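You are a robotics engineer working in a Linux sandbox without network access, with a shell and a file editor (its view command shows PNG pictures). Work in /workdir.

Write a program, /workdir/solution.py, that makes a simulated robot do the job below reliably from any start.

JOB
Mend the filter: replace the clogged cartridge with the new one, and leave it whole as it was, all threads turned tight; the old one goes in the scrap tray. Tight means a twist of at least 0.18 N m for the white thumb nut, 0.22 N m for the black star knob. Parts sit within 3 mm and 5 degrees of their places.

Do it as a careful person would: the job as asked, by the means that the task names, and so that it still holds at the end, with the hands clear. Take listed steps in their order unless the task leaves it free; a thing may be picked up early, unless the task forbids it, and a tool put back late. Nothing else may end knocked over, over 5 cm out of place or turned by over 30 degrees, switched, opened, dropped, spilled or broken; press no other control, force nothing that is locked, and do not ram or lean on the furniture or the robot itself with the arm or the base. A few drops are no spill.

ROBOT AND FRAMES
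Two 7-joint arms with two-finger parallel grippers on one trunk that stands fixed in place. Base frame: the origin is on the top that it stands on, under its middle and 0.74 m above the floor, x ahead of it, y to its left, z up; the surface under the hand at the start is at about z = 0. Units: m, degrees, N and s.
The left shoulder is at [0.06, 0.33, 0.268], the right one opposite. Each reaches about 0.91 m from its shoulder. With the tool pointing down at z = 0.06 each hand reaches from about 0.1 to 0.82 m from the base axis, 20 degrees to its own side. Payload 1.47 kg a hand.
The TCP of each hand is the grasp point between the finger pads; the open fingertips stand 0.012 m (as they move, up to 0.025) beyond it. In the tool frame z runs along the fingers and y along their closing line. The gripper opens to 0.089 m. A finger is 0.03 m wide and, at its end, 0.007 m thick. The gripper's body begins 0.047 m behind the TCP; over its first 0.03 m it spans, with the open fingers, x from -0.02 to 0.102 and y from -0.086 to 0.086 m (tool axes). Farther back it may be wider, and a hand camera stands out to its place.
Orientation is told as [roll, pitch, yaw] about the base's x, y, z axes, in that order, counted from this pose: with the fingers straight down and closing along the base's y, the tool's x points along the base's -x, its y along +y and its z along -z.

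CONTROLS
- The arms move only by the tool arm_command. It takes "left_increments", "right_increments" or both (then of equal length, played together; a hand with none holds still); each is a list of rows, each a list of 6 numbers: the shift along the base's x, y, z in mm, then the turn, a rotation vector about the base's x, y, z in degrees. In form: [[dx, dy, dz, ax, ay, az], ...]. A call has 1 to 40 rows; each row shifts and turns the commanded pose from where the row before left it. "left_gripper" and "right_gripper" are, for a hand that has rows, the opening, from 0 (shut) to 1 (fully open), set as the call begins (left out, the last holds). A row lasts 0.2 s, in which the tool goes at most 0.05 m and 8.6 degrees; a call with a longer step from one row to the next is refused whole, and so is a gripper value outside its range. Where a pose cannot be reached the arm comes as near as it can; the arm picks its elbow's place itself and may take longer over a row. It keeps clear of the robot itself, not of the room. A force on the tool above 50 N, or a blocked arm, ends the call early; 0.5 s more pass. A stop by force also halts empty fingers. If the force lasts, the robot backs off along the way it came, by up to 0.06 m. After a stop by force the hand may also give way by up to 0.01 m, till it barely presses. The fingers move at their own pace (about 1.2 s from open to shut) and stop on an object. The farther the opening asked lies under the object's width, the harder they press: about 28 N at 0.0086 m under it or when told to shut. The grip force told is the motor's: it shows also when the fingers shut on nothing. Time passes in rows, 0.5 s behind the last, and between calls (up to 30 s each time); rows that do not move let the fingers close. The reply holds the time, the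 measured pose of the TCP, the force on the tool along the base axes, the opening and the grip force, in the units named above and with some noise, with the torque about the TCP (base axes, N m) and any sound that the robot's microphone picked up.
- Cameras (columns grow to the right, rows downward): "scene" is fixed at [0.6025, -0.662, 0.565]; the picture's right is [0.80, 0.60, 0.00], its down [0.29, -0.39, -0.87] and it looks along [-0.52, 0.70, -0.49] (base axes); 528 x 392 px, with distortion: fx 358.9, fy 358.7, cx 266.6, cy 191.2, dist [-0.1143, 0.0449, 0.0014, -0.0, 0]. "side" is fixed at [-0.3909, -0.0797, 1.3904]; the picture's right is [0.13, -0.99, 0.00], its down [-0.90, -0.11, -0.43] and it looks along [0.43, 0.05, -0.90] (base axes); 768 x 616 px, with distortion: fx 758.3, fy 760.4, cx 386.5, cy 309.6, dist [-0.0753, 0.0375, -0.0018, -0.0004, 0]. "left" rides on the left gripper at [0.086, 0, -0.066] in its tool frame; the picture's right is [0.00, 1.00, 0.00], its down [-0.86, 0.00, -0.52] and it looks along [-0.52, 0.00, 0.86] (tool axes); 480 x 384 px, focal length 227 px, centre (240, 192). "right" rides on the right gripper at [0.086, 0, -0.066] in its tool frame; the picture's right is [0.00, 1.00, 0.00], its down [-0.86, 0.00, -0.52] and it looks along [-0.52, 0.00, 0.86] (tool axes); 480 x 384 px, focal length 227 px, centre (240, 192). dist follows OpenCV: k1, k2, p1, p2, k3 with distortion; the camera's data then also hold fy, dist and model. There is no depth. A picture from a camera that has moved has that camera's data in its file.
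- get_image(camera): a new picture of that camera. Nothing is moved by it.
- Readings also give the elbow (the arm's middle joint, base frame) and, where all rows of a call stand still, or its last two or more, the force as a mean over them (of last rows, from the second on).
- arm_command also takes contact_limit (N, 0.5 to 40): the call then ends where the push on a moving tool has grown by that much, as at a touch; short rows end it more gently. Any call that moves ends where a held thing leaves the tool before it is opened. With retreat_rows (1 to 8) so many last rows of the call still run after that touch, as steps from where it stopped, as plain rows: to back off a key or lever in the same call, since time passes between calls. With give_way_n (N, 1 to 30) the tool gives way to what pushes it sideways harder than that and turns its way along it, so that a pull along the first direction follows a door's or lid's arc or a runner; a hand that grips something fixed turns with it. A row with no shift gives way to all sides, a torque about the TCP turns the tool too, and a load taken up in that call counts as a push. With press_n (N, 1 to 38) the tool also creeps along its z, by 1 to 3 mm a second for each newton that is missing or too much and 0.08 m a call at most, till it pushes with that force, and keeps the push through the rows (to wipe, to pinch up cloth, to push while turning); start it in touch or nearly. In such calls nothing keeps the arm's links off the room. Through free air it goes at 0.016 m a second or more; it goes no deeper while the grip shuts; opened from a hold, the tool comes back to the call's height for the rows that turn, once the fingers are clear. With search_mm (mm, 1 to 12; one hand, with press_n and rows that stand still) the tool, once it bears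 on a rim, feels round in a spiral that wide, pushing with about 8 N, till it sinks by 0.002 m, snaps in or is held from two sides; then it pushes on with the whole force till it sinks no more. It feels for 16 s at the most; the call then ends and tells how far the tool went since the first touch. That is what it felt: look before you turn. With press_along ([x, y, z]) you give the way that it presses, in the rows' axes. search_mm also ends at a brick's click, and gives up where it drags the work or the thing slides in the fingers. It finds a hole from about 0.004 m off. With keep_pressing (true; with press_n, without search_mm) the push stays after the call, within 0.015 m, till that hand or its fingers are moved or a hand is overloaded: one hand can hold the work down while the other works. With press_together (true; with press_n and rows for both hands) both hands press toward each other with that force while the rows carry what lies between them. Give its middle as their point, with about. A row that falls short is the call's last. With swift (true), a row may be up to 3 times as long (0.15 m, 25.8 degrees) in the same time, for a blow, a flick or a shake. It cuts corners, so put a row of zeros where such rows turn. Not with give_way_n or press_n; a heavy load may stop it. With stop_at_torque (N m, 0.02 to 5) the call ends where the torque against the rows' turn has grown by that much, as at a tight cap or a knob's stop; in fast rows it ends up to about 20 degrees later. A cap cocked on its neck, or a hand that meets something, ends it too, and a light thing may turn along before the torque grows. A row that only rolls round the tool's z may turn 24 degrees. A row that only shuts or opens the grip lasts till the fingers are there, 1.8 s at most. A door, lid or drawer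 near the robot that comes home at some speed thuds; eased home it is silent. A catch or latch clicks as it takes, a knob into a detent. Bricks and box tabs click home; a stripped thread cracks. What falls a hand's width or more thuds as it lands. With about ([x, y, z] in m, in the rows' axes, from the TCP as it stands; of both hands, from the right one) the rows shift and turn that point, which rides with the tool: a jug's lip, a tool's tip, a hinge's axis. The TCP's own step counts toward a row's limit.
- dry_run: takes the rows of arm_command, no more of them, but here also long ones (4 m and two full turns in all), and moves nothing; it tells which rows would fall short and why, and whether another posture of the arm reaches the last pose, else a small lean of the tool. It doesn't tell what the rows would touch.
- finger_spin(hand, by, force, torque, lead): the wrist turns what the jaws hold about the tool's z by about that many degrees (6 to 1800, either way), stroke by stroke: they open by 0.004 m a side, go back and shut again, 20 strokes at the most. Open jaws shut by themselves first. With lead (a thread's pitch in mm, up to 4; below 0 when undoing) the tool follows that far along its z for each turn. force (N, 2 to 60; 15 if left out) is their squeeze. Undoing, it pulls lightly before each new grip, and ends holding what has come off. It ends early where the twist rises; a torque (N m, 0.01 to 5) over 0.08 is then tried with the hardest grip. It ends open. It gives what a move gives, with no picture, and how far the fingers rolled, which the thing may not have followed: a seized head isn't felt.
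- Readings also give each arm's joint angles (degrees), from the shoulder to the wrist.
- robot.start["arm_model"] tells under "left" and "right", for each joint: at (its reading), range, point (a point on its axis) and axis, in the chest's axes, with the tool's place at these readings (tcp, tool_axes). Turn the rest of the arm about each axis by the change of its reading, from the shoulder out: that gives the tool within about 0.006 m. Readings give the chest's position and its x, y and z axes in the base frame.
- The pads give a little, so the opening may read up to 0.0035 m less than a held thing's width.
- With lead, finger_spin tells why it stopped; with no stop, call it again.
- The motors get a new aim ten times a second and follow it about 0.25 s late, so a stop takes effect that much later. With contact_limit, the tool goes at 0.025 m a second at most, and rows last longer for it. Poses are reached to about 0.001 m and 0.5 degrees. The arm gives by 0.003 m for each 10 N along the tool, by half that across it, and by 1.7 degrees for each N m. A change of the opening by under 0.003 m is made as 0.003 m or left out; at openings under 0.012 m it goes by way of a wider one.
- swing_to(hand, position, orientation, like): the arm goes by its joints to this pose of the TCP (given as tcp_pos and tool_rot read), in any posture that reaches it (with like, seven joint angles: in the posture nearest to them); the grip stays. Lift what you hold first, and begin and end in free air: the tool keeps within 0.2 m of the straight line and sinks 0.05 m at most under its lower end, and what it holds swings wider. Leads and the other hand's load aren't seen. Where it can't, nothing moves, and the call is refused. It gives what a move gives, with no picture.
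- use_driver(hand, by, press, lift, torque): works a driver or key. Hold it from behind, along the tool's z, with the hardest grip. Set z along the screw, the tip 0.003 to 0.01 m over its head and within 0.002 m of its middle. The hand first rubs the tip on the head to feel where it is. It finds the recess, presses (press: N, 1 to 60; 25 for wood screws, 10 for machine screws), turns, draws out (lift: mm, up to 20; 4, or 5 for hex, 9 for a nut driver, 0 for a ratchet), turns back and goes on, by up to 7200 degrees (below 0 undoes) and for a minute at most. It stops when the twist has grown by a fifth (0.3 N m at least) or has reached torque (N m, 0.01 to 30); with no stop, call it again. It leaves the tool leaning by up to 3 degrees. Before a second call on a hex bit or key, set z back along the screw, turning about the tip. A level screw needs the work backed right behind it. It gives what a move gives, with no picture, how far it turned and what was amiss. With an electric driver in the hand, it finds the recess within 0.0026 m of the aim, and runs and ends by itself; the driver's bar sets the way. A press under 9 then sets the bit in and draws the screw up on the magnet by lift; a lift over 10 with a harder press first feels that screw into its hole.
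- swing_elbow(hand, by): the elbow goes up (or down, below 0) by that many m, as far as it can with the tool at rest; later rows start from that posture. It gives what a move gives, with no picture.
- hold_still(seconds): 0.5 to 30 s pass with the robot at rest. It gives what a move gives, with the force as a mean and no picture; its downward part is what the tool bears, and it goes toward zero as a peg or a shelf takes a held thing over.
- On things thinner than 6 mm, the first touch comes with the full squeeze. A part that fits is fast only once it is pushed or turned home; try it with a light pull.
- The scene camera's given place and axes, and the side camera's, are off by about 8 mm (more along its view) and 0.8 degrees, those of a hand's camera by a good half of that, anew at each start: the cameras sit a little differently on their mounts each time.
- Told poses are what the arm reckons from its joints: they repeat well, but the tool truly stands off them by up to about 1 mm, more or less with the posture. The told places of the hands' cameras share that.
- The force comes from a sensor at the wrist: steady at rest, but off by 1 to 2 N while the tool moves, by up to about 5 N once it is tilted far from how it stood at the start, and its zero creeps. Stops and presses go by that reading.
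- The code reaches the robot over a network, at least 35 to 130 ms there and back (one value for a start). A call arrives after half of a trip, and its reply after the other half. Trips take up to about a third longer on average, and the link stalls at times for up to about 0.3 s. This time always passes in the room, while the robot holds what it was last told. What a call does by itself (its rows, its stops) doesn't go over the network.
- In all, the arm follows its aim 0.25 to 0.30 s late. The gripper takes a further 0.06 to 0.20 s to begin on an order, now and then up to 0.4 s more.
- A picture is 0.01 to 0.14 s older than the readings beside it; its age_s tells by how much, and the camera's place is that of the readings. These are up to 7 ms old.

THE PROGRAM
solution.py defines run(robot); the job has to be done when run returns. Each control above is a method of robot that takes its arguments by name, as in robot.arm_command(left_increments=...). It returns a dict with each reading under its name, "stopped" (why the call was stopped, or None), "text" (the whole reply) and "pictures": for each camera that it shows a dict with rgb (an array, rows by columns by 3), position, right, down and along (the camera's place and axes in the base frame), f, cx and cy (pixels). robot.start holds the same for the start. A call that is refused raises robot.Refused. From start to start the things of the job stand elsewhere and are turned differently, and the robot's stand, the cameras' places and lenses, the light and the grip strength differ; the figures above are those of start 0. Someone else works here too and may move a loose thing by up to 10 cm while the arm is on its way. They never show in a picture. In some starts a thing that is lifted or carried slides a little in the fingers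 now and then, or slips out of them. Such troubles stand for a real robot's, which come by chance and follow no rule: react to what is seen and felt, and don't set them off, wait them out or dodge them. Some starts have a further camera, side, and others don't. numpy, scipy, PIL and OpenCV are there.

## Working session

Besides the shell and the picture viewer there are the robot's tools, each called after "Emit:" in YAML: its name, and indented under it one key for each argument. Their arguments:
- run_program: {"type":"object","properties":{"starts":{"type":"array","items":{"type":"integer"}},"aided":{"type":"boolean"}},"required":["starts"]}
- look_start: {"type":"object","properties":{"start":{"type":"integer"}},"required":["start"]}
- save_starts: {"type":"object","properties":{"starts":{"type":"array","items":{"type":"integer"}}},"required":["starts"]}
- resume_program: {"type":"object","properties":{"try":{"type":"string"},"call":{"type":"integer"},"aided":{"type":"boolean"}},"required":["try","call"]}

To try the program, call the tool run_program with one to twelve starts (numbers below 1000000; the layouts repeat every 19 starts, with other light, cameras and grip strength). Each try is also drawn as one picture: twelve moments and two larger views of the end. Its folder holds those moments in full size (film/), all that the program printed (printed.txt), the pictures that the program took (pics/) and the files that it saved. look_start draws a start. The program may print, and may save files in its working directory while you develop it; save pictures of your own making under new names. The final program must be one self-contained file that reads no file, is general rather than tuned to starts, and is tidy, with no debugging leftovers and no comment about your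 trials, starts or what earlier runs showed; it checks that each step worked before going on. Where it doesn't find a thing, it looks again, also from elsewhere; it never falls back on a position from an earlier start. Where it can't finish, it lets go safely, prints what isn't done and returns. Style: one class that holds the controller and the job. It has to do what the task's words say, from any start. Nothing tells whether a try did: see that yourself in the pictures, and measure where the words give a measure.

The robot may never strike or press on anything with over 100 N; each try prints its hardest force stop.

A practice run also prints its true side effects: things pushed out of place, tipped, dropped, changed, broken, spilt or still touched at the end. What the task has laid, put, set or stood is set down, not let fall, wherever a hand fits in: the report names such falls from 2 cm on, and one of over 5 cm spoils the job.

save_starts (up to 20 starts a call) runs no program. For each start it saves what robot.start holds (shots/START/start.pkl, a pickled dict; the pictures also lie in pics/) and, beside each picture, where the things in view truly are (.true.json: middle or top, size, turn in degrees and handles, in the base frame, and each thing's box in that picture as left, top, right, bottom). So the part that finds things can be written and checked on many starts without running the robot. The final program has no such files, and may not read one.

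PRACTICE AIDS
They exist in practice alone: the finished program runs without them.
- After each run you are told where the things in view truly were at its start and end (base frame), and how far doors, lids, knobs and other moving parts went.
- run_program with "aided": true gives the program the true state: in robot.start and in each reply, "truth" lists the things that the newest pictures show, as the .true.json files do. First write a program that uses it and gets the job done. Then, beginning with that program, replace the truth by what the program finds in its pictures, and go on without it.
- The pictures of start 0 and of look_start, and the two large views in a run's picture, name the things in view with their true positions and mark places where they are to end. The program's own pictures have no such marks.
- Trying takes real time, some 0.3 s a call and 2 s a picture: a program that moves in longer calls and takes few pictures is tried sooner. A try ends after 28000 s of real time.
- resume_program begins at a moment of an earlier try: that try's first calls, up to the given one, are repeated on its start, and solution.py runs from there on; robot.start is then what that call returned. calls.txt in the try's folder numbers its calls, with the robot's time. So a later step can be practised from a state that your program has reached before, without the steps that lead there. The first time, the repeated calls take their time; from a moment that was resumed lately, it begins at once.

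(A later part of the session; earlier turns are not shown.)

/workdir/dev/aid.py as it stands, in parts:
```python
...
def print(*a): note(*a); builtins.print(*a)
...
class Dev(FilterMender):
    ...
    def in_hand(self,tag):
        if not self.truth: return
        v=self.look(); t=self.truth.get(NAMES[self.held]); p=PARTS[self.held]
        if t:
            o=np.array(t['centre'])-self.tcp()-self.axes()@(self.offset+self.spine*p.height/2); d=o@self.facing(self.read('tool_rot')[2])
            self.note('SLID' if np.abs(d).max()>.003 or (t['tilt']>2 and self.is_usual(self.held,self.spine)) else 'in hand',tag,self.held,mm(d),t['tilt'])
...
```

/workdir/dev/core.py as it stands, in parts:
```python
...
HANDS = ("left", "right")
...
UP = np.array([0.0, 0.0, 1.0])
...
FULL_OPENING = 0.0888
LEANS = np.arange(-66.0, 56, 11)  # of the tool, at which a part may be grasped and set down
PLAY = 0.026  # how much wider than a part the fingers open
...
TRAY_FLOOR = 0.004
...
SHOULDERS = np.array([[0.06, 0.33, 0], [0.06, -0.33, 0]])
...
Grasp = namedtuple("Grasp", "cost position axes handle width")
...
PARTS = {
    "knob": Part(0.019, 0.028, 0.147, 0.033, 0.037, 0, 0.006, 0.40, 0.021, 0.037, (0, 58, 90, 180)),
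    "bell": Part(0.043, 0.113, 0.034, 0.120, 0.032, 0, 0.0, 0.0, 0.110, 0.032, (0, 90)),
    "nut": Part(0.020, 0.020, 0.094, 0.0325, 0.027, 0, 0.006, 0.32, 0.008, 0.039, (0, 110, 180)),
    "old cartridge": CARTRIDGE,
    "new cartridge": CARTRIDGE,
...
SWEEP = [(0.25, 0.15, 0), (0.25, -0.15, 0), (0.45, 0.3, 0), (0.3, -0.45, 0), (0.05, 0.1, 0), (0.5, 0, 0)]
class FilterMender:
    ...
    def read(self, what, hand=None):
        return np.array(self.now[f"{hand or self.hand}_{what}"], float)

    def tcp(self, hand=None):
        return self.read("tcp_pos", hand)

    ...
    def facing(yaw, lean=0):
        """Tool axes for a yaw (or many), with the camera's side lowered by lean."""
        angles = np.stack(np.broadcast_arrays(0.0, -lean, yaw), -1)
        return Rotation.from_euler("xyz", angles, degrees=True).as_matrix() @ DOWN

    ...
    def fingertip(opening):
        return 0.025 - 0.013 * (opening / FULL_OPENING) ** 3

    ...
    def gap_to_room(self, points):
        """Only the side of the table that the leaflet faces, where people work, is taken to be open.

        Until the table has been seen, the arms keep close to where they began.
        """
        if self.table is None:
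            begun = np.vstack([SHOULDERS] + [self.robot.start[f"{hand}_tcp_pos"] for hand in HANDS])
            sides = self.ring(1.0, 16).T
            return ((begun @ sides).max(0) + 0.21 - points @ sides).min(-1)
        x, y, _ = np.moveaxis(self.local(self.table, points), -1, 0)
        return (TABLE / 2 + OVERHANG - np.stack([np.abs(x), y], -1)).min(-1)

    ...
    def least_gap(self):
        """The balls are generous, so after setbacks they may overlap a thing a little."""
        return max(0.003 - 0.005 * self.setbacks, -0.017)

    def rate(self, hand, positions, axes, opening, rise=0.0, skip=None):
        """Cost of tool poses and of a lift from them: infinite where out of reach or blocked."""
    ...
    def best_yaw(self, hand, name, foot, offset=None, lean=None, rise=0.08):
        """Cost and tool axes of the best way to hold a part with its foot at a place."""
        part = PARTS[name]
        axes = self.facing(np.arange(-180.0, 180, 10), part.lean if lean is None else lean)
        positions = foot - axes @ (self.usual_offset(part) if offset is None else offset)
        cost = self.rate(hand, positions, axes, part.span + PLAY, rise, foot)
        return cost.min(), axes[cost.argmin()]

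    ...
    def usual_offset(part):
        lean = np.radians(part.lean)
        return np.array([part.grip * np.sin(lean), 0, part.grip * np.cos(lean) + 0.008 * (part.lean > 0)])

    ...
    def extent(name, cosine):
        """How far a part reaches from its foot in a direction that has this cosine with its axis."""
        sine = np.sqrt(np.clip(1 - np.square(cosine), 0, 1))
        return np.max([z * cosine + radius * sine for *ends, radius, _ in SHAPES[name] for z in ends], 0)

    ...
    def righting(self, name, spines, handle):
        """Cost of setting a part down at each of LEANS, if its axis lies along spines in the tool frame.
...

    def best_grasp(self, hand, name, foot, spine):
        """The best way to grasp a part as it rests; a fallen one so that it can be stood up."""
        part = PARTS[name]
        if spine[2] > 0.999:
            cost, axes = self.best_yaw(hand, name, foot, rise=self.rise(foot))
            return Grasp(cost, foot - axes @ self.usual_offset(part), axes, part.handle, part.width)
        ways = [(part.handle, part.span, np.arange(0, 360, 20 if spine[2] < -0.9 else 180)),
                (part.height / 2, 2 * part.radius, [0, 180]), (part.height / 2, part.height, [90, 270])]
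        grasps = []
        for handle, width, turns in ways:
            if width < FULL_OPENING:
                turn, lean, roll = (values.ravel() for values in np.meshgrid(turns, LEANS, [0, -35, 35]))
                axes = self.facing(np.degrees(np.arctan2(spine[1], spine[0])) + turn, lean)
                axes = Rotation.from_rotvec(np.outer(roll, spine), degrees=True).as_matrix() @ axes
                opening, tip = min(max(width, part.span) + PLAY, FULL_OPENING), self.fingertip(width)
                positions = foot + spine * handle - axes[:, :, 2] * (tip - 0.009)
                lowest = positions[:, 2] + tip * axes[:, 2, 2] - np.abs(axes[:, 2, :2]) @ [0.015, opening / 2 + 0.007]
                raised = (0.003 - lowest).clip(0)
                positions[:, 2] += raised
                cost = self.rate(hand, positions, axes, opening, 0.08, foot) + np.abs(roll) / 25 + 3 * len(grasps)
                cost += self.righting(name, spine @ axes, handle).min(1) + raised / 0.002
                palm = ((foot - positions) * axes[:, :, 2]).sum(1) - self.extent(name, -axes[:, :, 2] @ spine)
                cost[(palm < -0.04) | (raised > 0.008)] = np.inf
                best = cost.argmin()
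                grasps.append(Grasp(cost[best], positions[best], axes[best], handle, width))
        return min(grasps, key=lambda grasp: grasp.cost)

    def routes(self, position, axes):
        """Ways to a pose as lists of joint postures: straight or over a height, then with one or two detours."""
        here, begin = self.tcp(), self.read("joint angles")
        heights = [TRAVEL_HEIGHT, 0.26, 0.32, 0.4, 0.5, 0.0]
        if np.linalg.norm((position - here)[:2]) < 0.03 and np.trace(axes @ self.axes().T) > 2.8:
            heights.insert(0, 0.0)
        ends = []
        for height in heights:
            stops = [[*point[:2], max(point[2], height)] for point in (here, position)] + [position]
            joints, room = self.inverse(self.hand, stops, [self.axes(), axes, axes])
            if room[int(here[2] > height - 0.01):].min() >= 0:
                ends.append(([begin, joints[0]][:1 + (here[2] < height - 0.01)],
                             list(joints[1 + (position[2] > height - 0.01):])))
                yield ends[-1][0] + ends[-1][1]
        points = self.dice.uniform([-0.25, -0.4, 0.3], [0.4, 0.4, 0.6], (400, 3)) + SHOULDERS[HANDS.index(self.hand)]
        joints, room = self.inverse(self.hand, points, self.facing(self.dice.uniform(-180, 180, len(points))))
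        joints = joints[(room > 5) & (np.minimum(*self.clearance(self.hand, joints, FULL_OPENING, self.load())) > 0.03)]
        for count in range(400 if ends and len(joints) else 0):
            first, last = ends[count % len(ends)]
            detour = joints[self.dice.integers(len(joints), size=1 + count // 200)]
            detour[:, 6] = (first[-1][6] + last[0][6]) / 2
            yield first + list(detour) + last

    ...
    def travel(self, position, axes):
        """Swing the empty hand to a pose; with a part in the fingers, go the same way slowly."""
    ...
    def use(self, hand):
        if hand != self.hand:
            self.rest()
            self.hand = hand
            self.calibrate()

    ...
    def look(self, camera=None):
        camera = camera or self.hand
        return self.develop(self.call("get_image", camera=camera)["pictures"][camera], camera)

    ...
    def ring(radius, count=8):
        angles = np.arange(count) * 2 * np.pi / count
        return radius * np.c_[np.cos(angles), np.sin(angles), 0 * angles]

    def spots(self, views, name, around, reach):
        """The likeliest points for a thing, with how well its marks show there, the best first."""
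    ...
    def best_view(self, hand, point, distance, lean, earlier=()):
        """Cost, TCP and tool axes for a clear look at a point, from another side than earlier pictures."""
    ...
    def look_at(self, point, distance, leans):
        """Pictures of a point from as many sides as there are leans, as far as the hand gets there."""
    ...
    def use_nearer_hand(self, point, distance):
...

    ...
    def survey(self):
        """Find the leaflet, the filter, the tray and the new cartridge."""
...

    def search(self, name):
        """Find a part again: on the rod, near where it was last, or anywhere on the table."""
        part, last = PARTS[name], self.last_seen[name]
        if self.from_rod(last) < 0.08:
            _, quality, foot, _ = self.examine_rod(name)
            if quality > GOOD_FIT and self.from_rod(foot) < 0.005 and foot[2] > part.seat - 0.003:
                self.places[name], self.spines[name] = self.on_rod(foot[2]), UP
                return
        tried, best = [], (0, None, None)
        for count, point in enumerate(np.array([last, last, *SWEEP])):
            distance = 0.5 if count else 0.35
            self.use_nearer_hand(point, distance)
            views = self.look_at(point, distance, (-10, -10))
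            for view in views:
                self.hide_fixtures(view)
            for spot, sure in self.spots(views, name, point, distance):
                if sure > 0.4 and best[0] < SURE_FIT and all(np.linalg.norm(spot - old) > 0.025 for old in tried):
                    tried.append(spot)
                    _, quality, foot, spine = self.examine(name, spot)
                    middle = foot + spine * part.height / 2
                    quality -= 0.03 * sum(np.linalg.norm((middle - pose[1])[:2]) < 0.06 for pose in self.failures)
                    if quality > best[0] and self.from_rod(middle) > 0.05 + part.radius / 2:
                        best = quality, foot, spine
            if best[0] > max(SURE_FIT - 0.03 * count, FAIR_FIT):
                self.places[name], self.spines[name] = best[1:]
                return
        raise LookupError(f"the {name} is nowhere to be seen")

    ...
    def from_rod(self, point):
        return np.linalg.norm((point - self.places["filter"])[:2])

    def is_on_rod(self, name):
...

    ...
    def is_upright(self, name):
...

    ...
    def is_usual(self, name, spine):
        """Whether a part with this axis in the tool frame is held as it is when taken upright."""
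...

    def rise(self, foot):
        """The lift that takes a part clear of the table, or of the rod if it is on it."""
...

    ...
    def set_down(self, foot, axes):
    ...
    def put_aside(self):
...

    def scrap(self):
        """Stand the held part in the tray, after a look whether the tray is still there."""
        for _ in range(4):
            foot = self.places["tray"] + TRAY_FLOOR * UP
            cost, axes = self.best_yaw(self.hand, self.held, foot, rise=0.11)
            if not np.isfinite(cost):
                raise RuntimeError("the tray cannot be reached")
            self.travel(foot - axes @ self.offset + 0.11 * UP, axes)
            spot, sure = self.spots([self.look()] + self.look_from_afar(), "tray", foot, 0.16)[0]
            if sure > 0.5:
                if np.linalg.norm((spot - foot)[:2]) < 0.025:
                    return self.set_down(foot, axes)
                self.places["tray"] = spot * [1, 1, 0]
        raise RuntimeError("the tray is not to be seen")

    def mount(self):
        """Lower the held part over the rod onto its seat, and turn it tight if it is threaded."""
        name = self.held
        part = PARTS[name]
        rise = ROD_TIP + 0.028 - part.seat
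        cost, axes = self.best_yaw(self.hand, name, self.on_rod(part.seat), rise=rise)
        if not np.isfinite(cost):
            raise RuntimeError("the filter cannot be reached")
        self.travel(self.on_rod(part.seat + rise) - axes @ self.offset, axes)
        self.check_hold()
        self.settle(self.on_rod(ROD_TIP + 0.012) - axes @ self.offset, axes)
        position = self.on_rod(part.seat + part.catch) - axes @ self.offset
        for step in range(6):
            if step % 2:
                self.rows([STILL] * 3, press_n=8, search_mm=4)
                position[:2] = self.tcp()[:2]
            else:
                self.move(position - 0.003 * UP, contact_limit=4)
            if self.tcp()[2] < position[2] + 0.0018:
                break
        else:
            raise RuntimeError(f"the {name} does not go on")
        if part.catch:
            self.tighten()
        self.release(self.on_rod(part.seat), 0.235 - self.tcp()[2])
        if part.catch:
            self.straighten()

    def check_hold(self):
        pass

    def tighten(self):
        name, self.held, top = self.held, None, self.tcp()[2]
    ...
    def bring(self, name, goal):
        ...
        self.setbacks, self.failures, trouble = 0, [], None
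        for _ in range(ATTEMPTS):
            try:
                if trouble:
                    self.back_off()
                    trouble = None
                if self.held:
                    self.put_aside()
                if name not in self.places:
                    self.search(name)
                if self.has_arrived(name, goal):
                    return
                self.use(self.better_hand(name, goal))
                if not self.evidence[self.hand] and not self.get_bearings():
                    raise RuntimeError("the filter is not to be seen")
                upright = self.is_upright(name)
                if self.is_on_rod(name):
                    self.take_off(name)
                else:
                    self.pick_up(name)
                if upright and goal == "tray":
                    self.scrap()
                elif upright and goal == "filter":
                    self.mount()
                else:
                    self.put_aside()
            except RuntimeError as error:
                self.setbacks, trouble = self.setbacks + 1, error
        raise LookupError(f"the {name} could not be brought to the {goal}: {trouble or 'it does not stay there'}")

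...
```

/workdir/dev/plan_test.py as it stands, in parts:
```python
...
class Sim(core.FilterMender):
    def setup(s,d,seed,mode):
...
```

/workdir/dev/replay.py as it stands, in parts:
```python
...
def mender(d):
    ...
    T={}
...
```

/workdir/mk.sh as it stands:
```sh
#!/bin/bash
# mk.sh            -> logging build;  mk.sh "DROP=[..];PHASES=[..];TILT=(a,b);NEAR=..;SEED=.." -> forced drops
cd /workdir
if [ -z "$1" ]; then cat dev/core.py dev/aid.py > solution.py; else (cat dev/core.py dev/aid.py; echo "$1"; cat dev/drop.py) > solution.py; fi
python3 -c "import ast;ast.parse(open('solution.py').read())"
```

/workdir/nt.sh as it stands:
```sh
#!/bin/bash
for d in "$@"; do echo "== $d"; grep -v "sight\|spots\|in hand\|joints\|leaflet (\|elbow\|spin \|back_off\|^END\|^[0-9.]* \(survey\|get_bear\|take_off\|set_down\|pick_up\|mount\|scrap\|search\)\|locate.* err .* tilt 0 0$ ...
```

```bash
cd /workdir && python3 - <<'EOF'
p='dev/core.py'; s=open(p).read()
def rep(a,b,n=1):
    global s
    assert s.count(a)==n,(a,s.count(a)); s=s.replace(a,b)
rep('''        Until the table has been seen, the arms keep close to where they began.
''','''        Until the table has been seen, the arms keep close to their shoulders and to the middle ahead of them.
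''')
rep('''            begun = np.vstack([SHOULDERS] + [self.robot.start[f"{hand}_tcp_pos"] for hand in HANDS])
            sides = self.ring(1.0, 16).T
            return ((begun @ sides).max(0) + 0.21 - points @ sides).min(-1)
''','''            corners, sides = np.vstack([SHOULDERS, SHOULDERS / 2 + [0.33, 0, 0]]), self.ring(1.0, 16).T
            return ((corners @ sides).max(0) + 0.21 - points @ sides).min(-1)
''')
rep("max(0.003 - 0.005 * self.setbacks, -0.017)","max(0.003 - 0.003 * self.setbacks, -0.015)")
a=s.index('    def best_grasp(self'); b=s.index('    def routes(self')
s=s[:a]+'''    def best_grasp(self, hand, name, foot, spine):
        """The best way to grasp a part as it rests: as usual, leaning out of a corner, or so that it can be stood up."""
        part, grasps = PARTS[name], []
        if spine[2] > 0.999:
            cost, axes = self.best_yaw(hand, name, foot, rise=self.rise(foot))
            grasps.append(Grasp(cost, foot - axes @ self.usual_offset(part), axes, part.handle, part.width))
            if cost < 12 or self.from_rod(foot) < 0.008:
                return grasps[0]
            ways = [(part.grip - 0.015, part.width, np.arange(0, 360, 30), 8)]
        else:
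            ways = [(part.handle, part.span, np.arange(0, 360, 30 if spine[2] < -0.9 else 180), 0),
                    (part.height / 2, 2 * part.radius, [0, 180], 3), (part.height / 2, part.height, [90, 270], 6)]
        for handle, width, turns, extra in ways:
            if width < FULL_OPENING - 0.01:
                rolls = [0, -10, 10] if abs(spine[2]) > 0.9 else [0, -25, 25, -50, 50]
                turn, lean, roll = (values.ravel() for values in np.meshgrid(turns, LEANS, rolls))
                axes = self.facing(np.degrees(np.arctan2(spine[1], spine[0])) + turn, lean)
                axes = Rotation.from_rotvec(np.outer(roll, spine), degrees=True).as_matrix() @ axes
                opening, tip = min(max(width, part.span) + PLAY, FULL_OPENING), self.fingertip(width)
                positions = foot + spine * handle - axes[:, :, 2] * (tip - 0.009)
                lowest = positions[:, 2] + tip * axes[:, 2, 2] - np.abs(axes[:, 2, :2]) @ [0.015, opening / 2 + 0.007]
                raised = (0.003 - lowest).clip(0)
                positions[:, 2] += raised
                cost = self.rate(hand, positions, axes, opening, 0.08, foot) + np.abs(roll) / 25 + extra
                cost += self.righting(name, spine @ axes, handle).min(1) + raised / 0.002
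                palm = ((foot - positions) * axes[:, :, 2]).sum(1) - self.extent(name, -axes[:, :, 2] @ spine)
                cost[(palm < -0.04) | (raised > 0.008)] = np.inf
                best = cost.argmin()
                grasps.append(Grasp(cost[best], positions[best], axes[best], handle, width))
        return min(grasps, key=lambda grasp: grasp.cost)

'''+s[b:]
a=s.index('    def scrap(self'); b=s.index('    def mount(self')
s=s[:a]+'''    def scrap(self):
        """Stand the held part in the tray, after a look whether the tray is still there."""
        foot = self.places["tray"] + TRAY_FLOOR * UP
        cost, axes = self.best_yaw(self.hand, self.held, foot, rise=0.11)
        if not np.isfinite(cost):
            raise RuntimeError("the tray cannot be reached")
        self.travel(foot - axes @ self.offset + 0.11 * UP, axes)
        spot, sure = self.spots([self.look()], "tray", foot, 0.16)[0]
        if sure < 0.5 or np.linalg.norm((spot - foot)[:2]) > 0.04:
            raise RuntimeError("the tray is not where it should be")
        self.set_down(foot, axes)

'''+s[b:]
rep('''    def search(self, name):''','''    def find_tray_again(self):
        last = self.places["tray"]
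        self.use_nearer_hand(last, 0.4)
        spot, sure = self.spots(self.look_at(last, 0.4, (-20, -20)), "tray", last, 0.25)[0]
        if sure > 0.6:
            self.places["tray"] = spot * [1, 1, 0]

    def search(self, name):''')
rep('''                if name not in self.places:
                    self.search(name)
''','''                if goal == "tray" and self.setbacks:
                    self.find_tray_again()
                if name not in self.places:
                    self.search(name)
''')
rep('''                upright = self.is_upright(name)
                if self.is_on_rod(name):''','''                if self.is_on_rod(name):''')
rep('''                if upright and goal == "tray":
                    self.scrap()
                elif upright and goal == "filter":
                    self.mount()
                else:
                    self.put_aside()
''','''                if goal == "table" or not self.is_usual(name, self.spine):
                    self.put_aside()
                elif goal == "tray":
                    self.scrap()
                else:
                    self.mount()
''')
rep('''        self.check_hold()
''','')
rep('''    def check_hold(self):
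        pass

''','')
rep('''            if self.tcp()[2] < position[2] + 0.0018:
''','''            if self.tcp()[2] < position[2] + min(0.0018 + 0.0012 * step, 0.0052):  # the part may have slid a little
''')
open(p,'w').write(s)
p='dev/aid.py'; s=open(p).read()
rep('''    def check_hold(self):
        self.in_hand('mount'); super().check_hold()
''','')
open(p,'w').write(s)
EOF
cd dev; cat > t_x.py <<'EOF'
from plan_test import *
for n in range(19):
    m=Sim(mender(f'/start{n}').robot); m.log=[]; m.gaps=[1,1]; out=[m.tcp('left'),m.tcp('right')]
    for pt in SWEEP[:2]:
        m.use('left' if pt[1]>0 else 'right'); views=[]
        for lean in (-25,-20):
            c,p,a=m.best_view(m.hand,np.array(pt),.55,lean,views); m.travel(p,a); views.append(m.look()); out+=[round(c,1),m.read('joint angles')[:2].round()]
    print(n,*out,round(m.gaps[1],3))
d='/workdir/runs/033_start33'; m=Sim(mender(d).robot); m.setup(d,0,0); m.survey(); m.leaflet=np.array([.4643,-.1857,-90]); m.places['bell']=np.array([.15,.12,0]); m.places['knob']=np.array([.35,.12,0]); m.places['nut']=np.array([.487,.058,0])
for sb in (0,1,2):
  m.setbacks=sb
  for h in HANDS:
    g=m.best_grasp(h,'nut',m.places['nut'],UP); print(sb,h,g.cost,g.position,g.axes[:,2])
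EOF
python3 t_x.py
```

```text
0 [0.35 0.18 0.45] [ 0.37 -0.14  0.43] 1.1 [ 53. -19.] 8.1 [ 37. -30.] 1.1 [ 53. -19.] 8.1 [ 37. -30.] 0.009
1 [0.4  0.22 0.36] [ 0.36 -0.16  0.42] 1.1 [ 53. -19.] 8.1 [ 37. -30.] 1.1 [ 53. -19.] 8.0 [ 37. -30.] 0.009
2 [0.36 0.16 0.37] [ 0.33 -0.21  0.45] 1.1 [ 53. -19.] 8.1 [ 37. -30.] 1.1 [ 53. -19.] 8.1 [ 37. -30.] 0.009
3 [0.37 0.12 0.37] [ 0.34 -0.19  0.43] 1.1 [ 53. -19.] 8.1 [ 37. -30.] 1.1 [ 53. -19.] 8.1 [ 37. -30.] 0.009
4 [ 0.39 -0.01  0.38] [ 0.34 -0.31  0.35] 1.1 [ 53. -19.] 8.0 [ 37. -30.] 1.1 [ 53. -19.] 8.1 [ 37. -30.] -0.014
5 [0.35 0.17 0.39] [ 0.36 -0.16  0.38] 1.1 [ 53. -19.] 8.0 [ 37. -30.] 1.1 [ 53. -19.] 8.1 [ 37. -30.] 0.009
6 [0.37 0.13 0.4 ] [ 0.36 -0.15  0.44] 1.1 [ 53. -19.] 8.1 [ 37. -30.] 1.1 [ 53. -19.] 8.1 [ 37. -30.] 0.009
7 [0.36 0.15 0.44] [ 0.37 -0.13  0.41] 1.1 [ 53. -19.] 8.1 [ 37. -30.] 1.1 [ 53. -19.] 8.1 [ 37. -30.] 0.009
8 [0.32 0.23 0.41] [ 0.39 -0.03  0.42] 2.4 [ 31. -21.] 7.0 [ 48. -29.] 1.1 [ 53. -19.] 8.1 [ 37. -30.] 0.009
9 [0.39 0.07 0.38] [ 0.33 -0.33  0.38] 1.1 [ 53. -19.] 8.1 [ 37. -30.] 1.1 [ 53. -19.] 8.1 [ 37. -30.] -0.029
10 [0.39 0.06 0.33] [ 0.33 -0.33  0.36] 1.1 [ 53. -19.] 8.1 [ 37. -30.] 1.1 [ 53. -19.] 8.1 [ 37. -30.] -0.02
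11 [0.33 0.2  0.38] [ 0.37 -0.14  0.35] 1.1 [ 53. -19.] 8.1 [ 37. -30.] 1.1 [ 53. -19.] 8.0 [ 37. -30.] 0.009
12 [0.37 0.14 0.45] [ 0.35 -0.18  0.35] 1.1 [ 53. -19.] 8.1 [ 37. -30.] 1.1 [ 53. -19.] 8.1 [ 37. -30.] 0.009
13 [0.46 0.01 0.38] [ 0.33 -0.33  0.38] 1.1 [ 53. -19.] 8.1 [ 37. -30.] 1.1 [ 53. -19.] 8.1 [ 37. -30.] -0.024
14 [0.42 0.2  0.36] [ 0.36 -0.15  0.41] 1.1 [ 53. -19.] 8.1 [ 37. -30.] 1.1 [ 53. -19.] 8.0 [ 37. -30.] 0.009
15 [0.41 0.21 0.38] [ 0.35 -0.17  0.44] 1.1 [ 53. -19.] 8.0 [ 37. -30.] 1.1 [ 53. -19.] 8.1 [ 37. -30.] 0.009
16 [0.38 0.1  0.39] [ 0.43 -0.33  0.36] 1.1 [ 53. -19.] 8.1 [ 37. -30.] 1.1 [ 53. -19.] 8.0 [ 37. -30.] 0.009
17 [0.31 0.23 0.4 ] [ 0.38 -0.1   0.44] 1.2 [ 31. -21.] 7.0 [ 48. -29.] 1.1 [ 53. -19.] 8.0 [ 37. -30.] 0.009
18 [0.34 0.19 0.44] [ 0.38 -0.1   0.39] 1.2 [ 31. -21.] 7.0 [ 48. -29.] 1.1 [ 53. -19.] 8.1 [ 37. -30.] 0.009
0 left 12.116777002184321 [0.49 0.06 0.03] [-0.   -0.37 -0.93]
0 right 11.001034975613782 [0.49 0.06 0.03] [-0.   -0.37 -0.93]
1 left 12.116777002184321 [0.49 0.06 0.03] [-0.   -0.37 -0.93]
1 right 11.001034975613782 [0.49 0.06 0.03] [-0.   -0.37 -0.93]
2 left 12.116777002184321 [0.49 0.06 0.03] [-0.   -0.37 -0.93]
2 right 11.001034975613782 [0.49 0.06 0.03] [-0.   -0.37 -0.93]
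```

```bash
cd /workdir && ./mk.sh
```

```text
(no output)
```

Emit:
run_program:
  starts: [28,29,32,35,20,33,34,36,37,38,39,40]
  aided: true

```text
start 28: the program ran to its end; ended at 1195 s after 284 calls; force stops 0; side effects: none; picture: runs/034_start28/film.png
truly, at the start (base frame, m): cartridge middle [0.336, -0.159, 0.03], turned 90.0 degrees; clear filter bell middle [0.247, -0.078, 0.091], turned -45.0 degrees; white thumb nut middle [0.247, -0.078, 0.104], turned -45.0 degrees; black star knob middle [0.247, -0.078, 0.161], turned -45.0 degrees; clogged cartridge middle [0.247, -0.078, 0.064], turned -45.0 degrees; filter scrap top [0.025, 0.173, 0.004], turned -45.0 degrees; leaflet middle [0.489, 0.025, 0.133], turned -37.0 degrees
truly, at the end (base frame, m): cartridge middle [0.248, -0.078, 0.064], turned 20.0 degrees; clear filter bell middle [0.247, -0.078, 0.091], turned -47.0 degrees; white thumb nut middle [0.247, -0.078, 0.104], turned 83.0 degrees; black star knob middle [0.247, -0.078, 0.161], turned -34.0 degrees; clogged cartridge middle [0.026, 0.178, 0.034], turned -115.0 degrees; filter scrap top [0.025, 0.173, 0.004], turned -45.0 degrees

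start 29: the program ran to its end; ended at 1126 s after 243 calls; force stops 0; side effects: none; picture: runs/034_start29/film.png
truly, at the start (base frame, m): cartridge middle [0.328, -0.203, 0.03], turned 8.0 degrees; clear filter bell middle [0.247, -0.078, 0.091], turned -45.0 degrees; white thumb nut middle [0.247, -0.078, 0.104], turned -45.0 degrees; black star knob middle [0.247, -0.078, 0.161], turned -45.0 degrees; clogged cartridge middle [0.247, -0.078, 0.064], turned -45.0 degrees; filter scrap top [0.025, 0.173, 0.004], turned -45.0 degrees; leaflet middle [0.481, -0.04, 0.133], turned -54.0 degrees
truly, at the end (base frame, m): cartridge middle [0.248, -0.078, 0.064], turned -62.0 degrees; clear filter bell middle [0.248, -0.077, 0.091], turned -46.0 degrees; white thumb nut middle [0.247, -0.078, 0.104], turned 104.0 degrees; black star knob middle [0.247, -0.078, 0.161], turned 95.0 degrees; clogged cartridge middle [0.031, 0.167, 0.034], turned -95.0 degrees; filter scrap top [0.025, 0.173, 0.004], turned -45.0 degrees

start 32: the program ran to its end; ended at 1112 s after 242 calls; force stops 0; side effects: none; picture: runs/034_start32/film.png
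truly, at the start (base frame, m): cartridge middle [0.358, -0.32, 0.03], turned -16.0 degrees; clear filter bell middle [0.247, -0.078, 0.091], turned -45.0 degrees; white thumb nut middle [0.247, -0.078, 0.104], turned -45.0 degrees; black star knob middle [0.247, -0.078, 0.161], turned -45.0 degrees; clogged cartridge middle [0.247, -0.078, 0.064], turned -45.0 degrees; filter scrap top [0.025, 0.173, 0.004], turned -45.0 degrees; leaflet middle [0.565, -0.059, 0.133], turned -61.0 degrees
truly, at the end (base frame, m): cartridge middle [0.248, -0.078, 0.064], turned -126.0 degrees; clear filter bell middle [0.248, -0.077, 0.091], turned -75.0 degrees; white thumb nut middle [0.247, -0.078, 0.104], turned -8.0 degrees; black star knob middle [0.247, -0.078, 0.161], turned 103.0 degrees; clogged cartridge middle [0.028, 0.176, 0.034], turned -45.0 degrees; filter scrap top [0.025, 0.173, 0.004], turned -45.0 degrees

start 35: the program ran to its end; ended at 1193 s after 244 calls; force stops 0; side effects: none; picture: runs/034_start35/film.png
truly, at the start (base frame, m): cartridge middle [0.371, -0.173, 0.03], turned 163.0 degrees; clear filter bell middle [0.247, -0.078, 0.091], turned -45.0 degrees; white thumb nut middle [0.247, -0.078, 0.104], turned -45.0 degrees; black star knob middle [0.247, -0.078, 0.161], turned -45.0 degrees; clogged cartridge middle [0.247, -0.078, 0.064], turned -45.0 degrees; filter scrap top [0.025, 0.173, 0.004], turned -45.0 degrees; leaflet middle [0.469, 0.034, 0.133], turned -45.0 degrees
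truly, at the end (base frame, m): cartridge middle [0.248, -0.077, 0.064], turned 99.0 degrees; clear filter bell middle [0.248, -0.077, 0.091], turned -45.0 degrees; white thumb nut middle [0.247, -0.078, 0.104], turned -3.0 degrees; black star knob middle [0.247, -0.078, 0.161], turned -37.0 degrees; clogged cartridge middle [0.028, 0.171, 0.034], turned -35.0 degrees; filter scrap top [0.025, 0.173, 0.004], turned -45.0 degrees

start 20: the program ran to its end; ended at 1097 s after 233 calls; force stops 0; side effects: none; picture: runs/034_start20/film.png
truly, at the start (base frame, m): cartridge middle [0.256, -0.177, 0.03], turned 70.0 degrees; clear filter bell middle [0.22, -0.03, 0.091], turned -90.0 degrees; white thumb nut middle [0.22, -0.03, 0.104], turned -90.0 degrees; black star knob middle [0.22, -0.03, 0.161], turned -90.0 degrees; clogged cartridge middle [0.22, -0.03, 0.064], turned -90.0 degrees; filter scrap top [0.24, 0.305, 0.004], turned -90.0 degrees; leaflet middle [0.481, -0.262, 0.133], turned -86.0 degrees; scrap tray middle [0.24, 0.305, 0.015], turned -90.0 degrees
truly, at the end (base frame, m): cartridge middle [0.22, -0.03, 0.064], turned 40.0 degrees; clear filter bell middle [0.221, -0.031, 0.091], turned -89.0 degrees; white thumb nut middle [0.22, -0.03, 0.104], turned 80.0 degrees; black star knob middle [0.22, -0.03, 0.161], turned 51.0 degrees; clogged cartridge middle [0.245, 0.31, 0.034], turned -70.0 degrees; filter scrap top [0.24, 0.305, 0.004], turned -90.0 degrees

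start 33: the program ran to its end; ended at 1124 s after 246 calls; force stops 0; side effects: none; picture: runs/034_start33/film.png
truly, at the start (base frame, m): cartridge middle [0.142, -0.152, 0.03], turned 112.0 degrees; clear filter bell middle [0.22, -0.03, 0.091], turned -90.0 degrees; white thumb nut middle [0.22, -0.03, 0.104], turned -90.0 degrees; black star knob middle [0.22, -0.03, 0.161], turned -90.0 degrees; clogged cartridge middle [0.22, -0.03, 0.064], turned -90.0 degrees; filter scrap top [0.24, 0.305, 0.004], turned -90.0 degrees; leaflet middle [0.488, -0.201, 0.133], turned -90.0 degrees; scrap tray middle [0.24, 0.305, 0.015], turned -90.0 degrees
truly, at the end (base frame, m): cartridge middle [0.22, -0.03, 0.064], turned 73.0 degrees; clear filter bell middle [0.22, -0.03, 0.091], turned -85.0 degrees; white thumb nut middle [0.22, -0.03, 0.104], turned 62.0 degrees; black star knob middle [0.22, -0.03, 0.161], turned 59.0 degrees; clogged cartridge middle [0.246, 0.306, 0.034], turned -75.0 degrees; filter scrap top [0.24, 0.305, 0.004], turned -90.0 degrees

start 34: the program ran to its end; ended at 1143 s after 246 calls; force stops 0; side effects: none; picture: runs/034_start34/film.png
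truly, at the start (base frame, m): cartridge middle [0.285, -0.182, 0.03], turned -16.0 degrees; clear filter bell middle [0.22, -0.03, 0.091], turned -90.0 degrees; white thumb nut middle [0.22, -0.03, 0.104], turned -90.0 degrees; black star knob middle [0.22, -0.03, 0.161], turned -90.0 degrees; clogged cartridge middle [0.22, -0.03, 0.064], turned -90.0 degrees; filter scrap top [0.24, 0.305, 0.004], turned -90.0 degrees; leaflet middle [0.445, -0.264, 0.133], turned -94.0 degrees; scrap tray middle [0.24, 0.305, 0.015], turned -90.0 degrees
truly, at the end (base frame, m): cartridge middle [0.22, -0.031, 0.064], turned -146.0 degrees; clear filter bell middle [0.22, -0.031, 0.091], turned -89.0 degrees; white thumb nut middle [0.22, -0.03, 0.104], turned 74.0 degrees; black star knob middle [0.22, -0.03, 0.161], turned 34.0 degrees; clogged cartridge middle [0.249, 0.304, 0.034], turned -70.0 degrees; filter scrap top [0.24, 0.305, 0.004], turned -90.0 degrees

start 36: the program ran to its end; ended at 1082 s after 231 calls; force stops 0; side effects: none; picture: runs/034_start36/film.png
truly, at the start (base frame, m): cartridge middle [0.138, -0.198, 0.03], turned -174.0 degrees; clear filter bell middle [0.22, 0.02, 0.091], turned -90.0 degrees; white thumb nut middle [0.22, 0.02, 0.104], turned -90.0 degrees; black star knob middle [0.22, 0.02, 0.161], turned -90.0 degrees; clogged cartridge middle [0.22, 0.02, 0.064], turned -90.0 degrees; filter scrap top [0.24, 0.355, 0.004], turned -90.0 degrees; leaflet middle [0.436, -0.232, 0.133], turned -103.0 degrees; scrap tray middle [0.24, 0.355, 0.015], turned -90.0 degrees
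truly, at the end (base frame, m): cartridge middle [0.22, 0.02, 0.064], turned 66.0 degrees; clear filter bell middle [0.22, 0.02, 0.091], turned -90.0 degrees; white thumb nut middle [0.22, 0.02, 0.104], turned 63.0 degrees; black star knob middle [0.22, 0.02, 0.161], turned 55.0 degrees; clogged cartridge middle [0.245, 0.355, 0.034], turned -20.0 degrees; filter scrap top [0.24, 0.355, 0.004], turned -90.0 degrees

start 37: the program ran to its end; ended at 1129 s after 270 calls; force stops 0; side effects: none; picture: runs/034_start37/film.png
truly, at the start (base frame, m): cartridge middle [0.137, -0.179, 0.03], turned 76.0 degrees; clear filter bell middle [0.22, -0.03, 0.091], turned -90.0 degrees; white thumb nut middle [0.22, -0.03, 0.104], turned -90.0 degrees; black star knob middle [0.22, -0.03, 0.161], turned -90.0 degrees; clogged cartridge middle [0.22, -0.03, 0.064], turned -90.0 degrees; filter scrap top [0.24, 0.305, 0.004], turned -90.0 degrees; scrap tray middle [0.24, 0.305, 0.015], turned -90.0 degrees; leaflet middle [0.426, -0.335, 0.133], turned -91.0 degrees
truly, at the end (base frame, m): cartridge middle [0.22, -0.03, 0.064], turned -24.0 degrees; clear filter bell middle [0.219, -0.03, 0.091], turned -29.0 degrees; white thumb nut middle [0.22, -0.03, 0.104], turned 63.0 degrees; black star knob middle [0.22, -0.03, 0.161], turned 99.0 degrees; clogged cartridge middle [0.249, 0.305, 0.034], turned -30.0 degrees; filter scrap top [0.24, 0.305, 0.004], turned -90.0 degrees

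start 38: the program ran to its end; ended at 1648 s after 349 calls; force stops 0; side effects: none; picture: runs/034_start38/film.png
truly, at the start (base frame, m): cartridge middle [0.094, -0.097, 0.03], turned -177.0 degrees; clear filter bell middle [0.22, -0.03, 0.091], turned -90.0 degrees; white thumb nut middle [0.22, -0.03, 0.104], turned -90.0 degrees; black star knob middle [0.22, -0.03, 0.161], turned -90.0 degrees; clogged cartridge middle [0.22, -0.03, 0.064], turned -90.0 degrees; filter scrap top [0.24, 0.305, 0.004], turned -90.0 degrees; leaflet middle [0.468, -0.165, 0.133], turned -90.0 degrees; scrap tray middle [0.24, 0.305, 0.015], turned -90.0 degrees
truly, at the end (base frame, m): cartridge middle [0.22, -0.03, 0.064], turned 153.0 degrees; clear filter bell middle [0.219, -0.03, 0.091], turned -7.0 degrees; white thumb nut middle [0.22, -0.03, 0.104], turned 80.0 degrees; black star knob middle [0.22, -0.03, 0.161], turned 53.0 degrees; clogged cartridge middle [0.244, 0.308, 0.034], turned -70.0 degrees; filter scrap top [0.24, 0.305, 0.004], turned -90.0 degrees

start 39: the program ran to its end; ended at 1124 s after 275 calls; force stops 0; side effects: none; picture: runs/034_start39/film.png
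truly, at the start (base frame, m): cartridge middle [0.256, -0.177, 0.03], turned 70.0 degrees; clear filter bell middle [0.22, -0.03, 0.091], turned -90.0 degrees; white thumb nut middle [0.22, -0.03, 0.104], turned -90.0 degrees; black star knob middle [0.22, -0.03, 0.161], turned -90.0 degrees; clogged cartridge middle [0.22, -0.03, 0.064], turned -90.0 degrees; filter scrap top [0.24, 0.305, 0.004], turned -90.0 degrees; leaflet middle [0.481, -0.262, 0.133], turned -86.0 degrees
truly, at the end (base frame, m): cartridge middle [0.22, -0.031, 0.064], turned 40.0 degrees; clear filter bell middle [0.221, -0.03, 0.091], turned -16.0 degrees; white thumb nut middle [0.22, -0.03, 0.104], turned 84.0 degrees; black star knob middle [0.22, -0.03, 0.161], turned 91.0 degrees; clogged cartridge middle [0.243, 0.307, 0.034], turned -60.0 degrees; filter scrap top [0.24, 0.305, 0.004], turned -90.0 degrees

start 40: the program ran to its end; ended at 1109 s after 233 calls; force stops 0; side effects: none; picture: runs/034_start40/film.png
truly, at the start (base frame, m): cartridge middle [0.238, -0.319, 0.03], turned 156.0 degrees; clear filter bell middle [0.22, -0.03, 0.091], turned -90.0 degrees; white thumb nut middle [0.22, -0.03, 0.104], turned -90.0 degrees; black star knob middle [0.22, -0.03, 0.161], turned -90.0 degrees; clogged cartridge middle [0.22, -0.03, 0.064], turned -90.0 degrees; filter scrap top [0.24, 0.305, 0.004], turned -90.0 degrees; leaflet middle [0.47, -0.115, 0.133], turned -94.0 degrees
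truly, at the end (base frame, m): cartridge middle [0.22, -0.03, 0.064], turned 55.0 degrees; clear filter bell middle [0.22, -0.031, 0.091], turned -90.0 degrees; white thumb nut middle [0.22, -0.03, 0.104], turned 80.0 degrees; black star knob middle [0.22, -0.03, 0.161], turned 51.0 degrees; clogged cartridge middle [0.243, 0.302, 0.034], turned -20.0 degrees; filter scrap top [0.24, 0.305, 0.004], turned -90.0 degrees
```

```bash
cd /workdir; cp dev/core.py dev/core_d.py; W=175 ./nt.sh runs/034_* | awk '!s[$0]++'; grep -h "spin the tw" runs/034_*/notes.txt | awk '{print $NF}' | tr '\n' ' '
```

```text
== runs/034_start20
    560.5 SLID after nut [ 0.4 -0.  -3.7] 0
== runs/034_start28
    724.5 CALL FAILED arm_command the nut slipped out of the fingers [0.2072 0.0228 0.212 ] thud
TROUBLE mount the nut slipped out of the fingers
    748.8 examine nut [0.2038 0.0425 0.012 ] [278.96   0.49] [0.2046 0.0409 0.0006] [0. 0. 1.] tilt 0 [[0.205, 0.04, 0.01], 0]
    748.8 FOUND nut [0.2046 0.0409 0.0006] [0. 0. 1.] err [-0.4  0.9  0.6] tilt 0 0
    985.7 arm_command STOPPED stopped in row 3 (right hand): it sank and bears again, or is held from two sides; the commanded pose is now the measured one [ 0.2461 -0.0789  0
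    985.7 SEARCHED bell stopped in row 3 (right hand): it sank and bears again, or is held from two sides; the commanded pose is now the measured one [ 0.2461 -0.0789  0.1539]
== runs/034_start29
== runs/034_start32
== runs/034_start33
    547.7 CALL FAILED arm_command the nut slipped out of the fingers [0.4739 0.1188 0.1302] thud
TROUBLE set_down the nut slipped out of the fingers
    583.5 examine nut [0.4776 0.1158 0.012 ] [275.08   0.48] [0.4796 0.1166 0.0007] [0. 0. 1.] tilt 0 [[0.479, 0.116, 0.01], 0]
    583.5 FOUND nut [0.4796 0.1166 0.0007] [0. 0. 1.] err [0.6 0.6 0.7] tilt 0 0
== runs/034_start34
    856.4 swing off [ 31.   6.   0. 104.   0.  70.   1.] [ 30.8   6.4  -0.2 103.9   0.1  70.    0.9] 0.002394933742612321
    862.8 MOVED clear filter bell [0.495, 0.07, 0.057] [0.426, 0.063, 0.057] 0 tcp [0.4939 0.0696 0.1605]
    862.8 locate bell [0.08] [0.426, 0.063, 0.057] 0
TROUBLE pick_up the bell is not where it should be
    884.8 examine bell [0.4239 0.064  0.103 ] [295.01   0.45] [0.4258 0.0625 0.0001] [0. 0. 1.] tilt 0 [[0.426, 0.063, 0.057], 0]
    884.8 FOUND bell [0.4258 0.0625 0.0001] [0. 0. 1.] err [-0.2 -0.5 -0.4] tilt 0 0
    958.9 arm_command STOPPED stopped in row 3 (left hand): it sank and bears again, or is held from two sides; the commanded pose is now the measured one [ 0.2192 -0.0291  0.
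    958.9 SEARCHED knob stopped in row 3 (left hand): it sank and bears again, or is held from two sides; the commanded pose is now the measured one [ 0.2192 -0.0291  0.1868]
== runs/034_start35
    726.7 SEARCHED new cartridge None [ 0.2484 -0.0775  0.0857]
    774.7 SEARCHED nut None [ 0.2472 -0.0773  0.1319]
== runs/034_start36
    673.5 SEARCHED nut None [0.2201 0.0219 0.131 ]
== runs/034_start37
    644.9 MOVED white thumb nut [0.27, 0.119, 0.01] [0.207, 0.153, 0.01] 0 tcp [0.2695 0.1197 0.073 ]
    644.9 locate nut [0.02] [0.207, 0.153, 0.01] 0
TROUBLE pick_up the nut is not where it should be
    667.9 examine nut [0.207  0.1511 0.012 ] [225.69   0.42] [ 0.2068  0.1527 -0.    ] [0. 0. 1.] tilt 0 [[0.207, 0.153, 0.01], 0]
    667.9 FOUND nut [ 0.2068  0.1527 -0.    ] [0. 0. 1.] err [-0.2 -0.3 -0. ] tilt 0 0
    917.9 arm_command STOPPED stopped in row 3 (right hand): it sank and bears again, or is held from two sides; the commanded pose is now the measured one [ 0.219  -0.0311  0
    917.9 SEARCHED bell stopped in row 3 (right hand): it sank and bears again, or is held from two sides; the commanded pose is now the measured one [ 0.219  -0.0311  0.1537]
== runs/034_start38
    860.6 CALL FAILED arm_command the bell slipped out of the fingers [ 0.2703 -0.2058  0.1706] None
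TROUBLE pick_up the bell slipped out of the fingers
    883.4 examine bell [ 0.2705 -0.2132  0.103 ] [358.17   0.49] [ 0.2732 -0.2133  0.0006] [0. 0. 1.] tilt 0 [[0.273, -0.213, 0.057], 0]
    883.4 FOUND bell [ 0.2732 -0.2133  0.0006] [0. 0. 1.] err [ 0.2 -0.3  0.1] tilt 0 0
    918.7 CALL FAILED arm_command the bell slipped out of the fingers [ 0.2593 -0.1549  0.2516] thud
TROUBLE mount the bell slipped out of the fingers
    940.2 examine bell [ 0.2617 -0.1735  0.103 ] [348.97   0.48] [ 0.2639 -0.1738  0.0005] [0. 0. 1.] tilt 0 [[0.264, -0.174, 0.057], 0]
    940.2 FOUND bell [ 0.2639 -0.1738  0.0005] [0. 0. 1.] err [-0.1  0.2  0. ] tilt 0 0
    996.9 MOVED black star knob [0.37, 0.146, 0.014] [0.314, 0.163, 0.014] 0 tcp [0.3698 0.1466 0.0722]
    996.9 locate knob [0.51] [0.314, 0.163, 0.014] 0
TROUBLE pick_up the knob is not where it should be
    1002.8 MOVED black star knob [0.314, 0.163, 0.014] [0.283, 0.172, 0.014] 0 tcp [0.4165 0.1188 0.247 ]
    1020.7 examine knob [0.2786 0.176  0.016 ] [202.73   0.57] [0.2831 0.1722 0.0008] [0. 0. 1.] tilt 0 [[0.283, 0.172, 0.014], 0]
    1020.7 FOUND knob [0.2831 0.1722 0.0008] [0. 0. 1.] err [0.1 0.2 0.8] tilt 0 0
TROUBLE mount the knob does not turn tight: the twist at the wrist rose to the torque asked for
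    1228.4 examine rod knob [178.67   0.61] [ 0.2196 -0.0302  0.1483] [0.22, -0.03, 0.161] 0
    1228.4 FOUND knob [ 0.2194 -0.0298  0.1483] [0. 0. 1.] err [-0.6  0.2  1.3] tilt 0 0
== runs/034_start39
    649.7 MOVED white thumb nut [0.245, 0.121, 0.01] [0.193, 0.161, 0.01] 0 tcp [0.244  0.1216 0.0732]
    649.7 locate nut [0.06] [0.193, 0.161, 0.01] 0
    672.0 examine nut [0.1933 0.1599 0.012 ] [265.82   0.46] [0.193  0.162  0.0002] [0. 0. 1.] tilt 0 [[0.193, 0.161, 0.01], 0]
    672.0 FOUND nut [0.193  0.162  0.0002] [0. 0. 1.] err [0.  1.  0.2] tilt 0 0
    924.3 arm_command STOPPED stopped in row 3 (right hand): it sank and bears again, or is held from two sides; the commanded pose is now the measured one [ 0.2205 -0.0304  0
    924.3 SEARCHED bell stopped in row 3 (right hand): it sank and bears again, or is held from two sides; the commanded pose is now the measured one [ 0.2205 -0.0304  0.1579]
== runs/034_start40
0.1265 0.1812 0.1242 0.1786 0.1255 0.1808 0.1262 0.1799 0.1274 0.182 0.1263 0.1805 0.1269 0.1811 0.1242 0.1824 0.1253 0.1813 0.1277 0.1855 0.1822 0.1281 0.1811 0.1255 0.1822 
```

```bash
cd /workdir && awk '$1>1020 || /TROUBLE/' runs/034_start38/notes.txt | cut -c1-150; awk '$2>1035 && $2<1230' runs/034_start38/calls.txt | tr '\n' ';'; ls runs/034_start38; cat runs/034_start38/printed.txt
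```

```text
TROUBLE pick_up the bell slipped out of the fingers
TROUBLE mount the bell slipped out of the fingers
TROUBLE pick_up the knob is not where it should be
    1020.7 examine knob [0.2786 0.176  0.016 ] [202.73   0.57] [0.2831 0.1722 0.0008] [0. 0. 1.] tilt 0 [[0.283, 0.172, 0.014], 0]
    1020.7 FOUND knob [0.2831 0.1722 0.0008] [0. 0. 1.] err [0.1 0.2 0.8] tilt 0 0
1020.7 pick_up left None ('knob',)
    1031.3 locate knob [0.53] err [-1.  -0.6  0.8] tilt 0 0
    1033.8 locate knob [0.48, 0.52] err [-0.9 -0.6  0.8] tilt 0 0
1039.2 mount left knob ()
    1039.2 in hand before knob [ 0.2 -0.5  0.5] 0
    1045.6 in hand after knob [ 0.2 -0.6  1.3] 0
    1045.6 joints [ 43.3 -15.3  21.2 132.9   6.1  61.4  -9. ]
    1221.0 spin the twist at the wrist 0.1855
TROUBLE mount the knob does not turn tight: the twist at the wrist rose to the torque asked for
1221.0 back_off left None ()
1222.8 search left None ('knob',)
    1228.4 examine rod knob [178.67   0.61] [ 0.2196 -0.0302  0.1483] [0.22, -0.03, 0.161] 0
    1228.4 FOUND knob [ 0.2194 -0.0298  0.1483] [0. 0. 1.] err [-0.6  0.2  1.3] tilt 0 0
1228.4 take_off left None ('knob',)
    1450.7 spin it has come off its th 0.1906
    1460.8 elbow [ 49.2 -14.6  16.1 132.8   4.   61.2  25. ]
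1460.8 mount left knob ()
    1460.8 in hand before knob [ 1.4 -0.1  0.1] 0
    1463.7 in hand after knob [ 0.3 -0.5 -0.3] 0
    1463.7 joints [ 52.3 -14.4  12.8 132.9   3.8  61.1  -7.3]
    1635.0 spin the twist at the wrist 0.1822
    1644.1 elbow [ 34.7 -17.9  28.8 131.9   9.6  63.2   0.4]
1644.1 back_off left None ()
END 1647.7 74 [('cartridge', [0.22, -0.03, 0.064], 0), ('clear filter bell', [0.219, -0.03, 0.091], 0), ('white thumb nut', [0.22, -0.03, 0.104], 0), 
297 1036.5 s arm_command;298 1037.9 s arm_command;299 1039.2 s arm_command;300 1039.4 s get_image;301 1044.7 s arm_command;302 1045.6 s arm_command;303 1045.7 s get_image;304 1046.6 s arm_command;305 1047.5 s arm_command;306 1048.3 s arm_command;307 1050.1 s arm_command;308 1116.8 s finger_spin;309 1182.8 s finger_spin;310 1221.0 s finger_spin;311 1222.8 s arm_command;312 1224.3 s arm_command;313 1225.8 s swing_to;314 1225.9 s get_image;315 1228.4 s swing_to;316 1228.5 s get_image;calls.txt
film
film.png
log.jsonl
notes.txt
pics
printed.txt
solution.py
```

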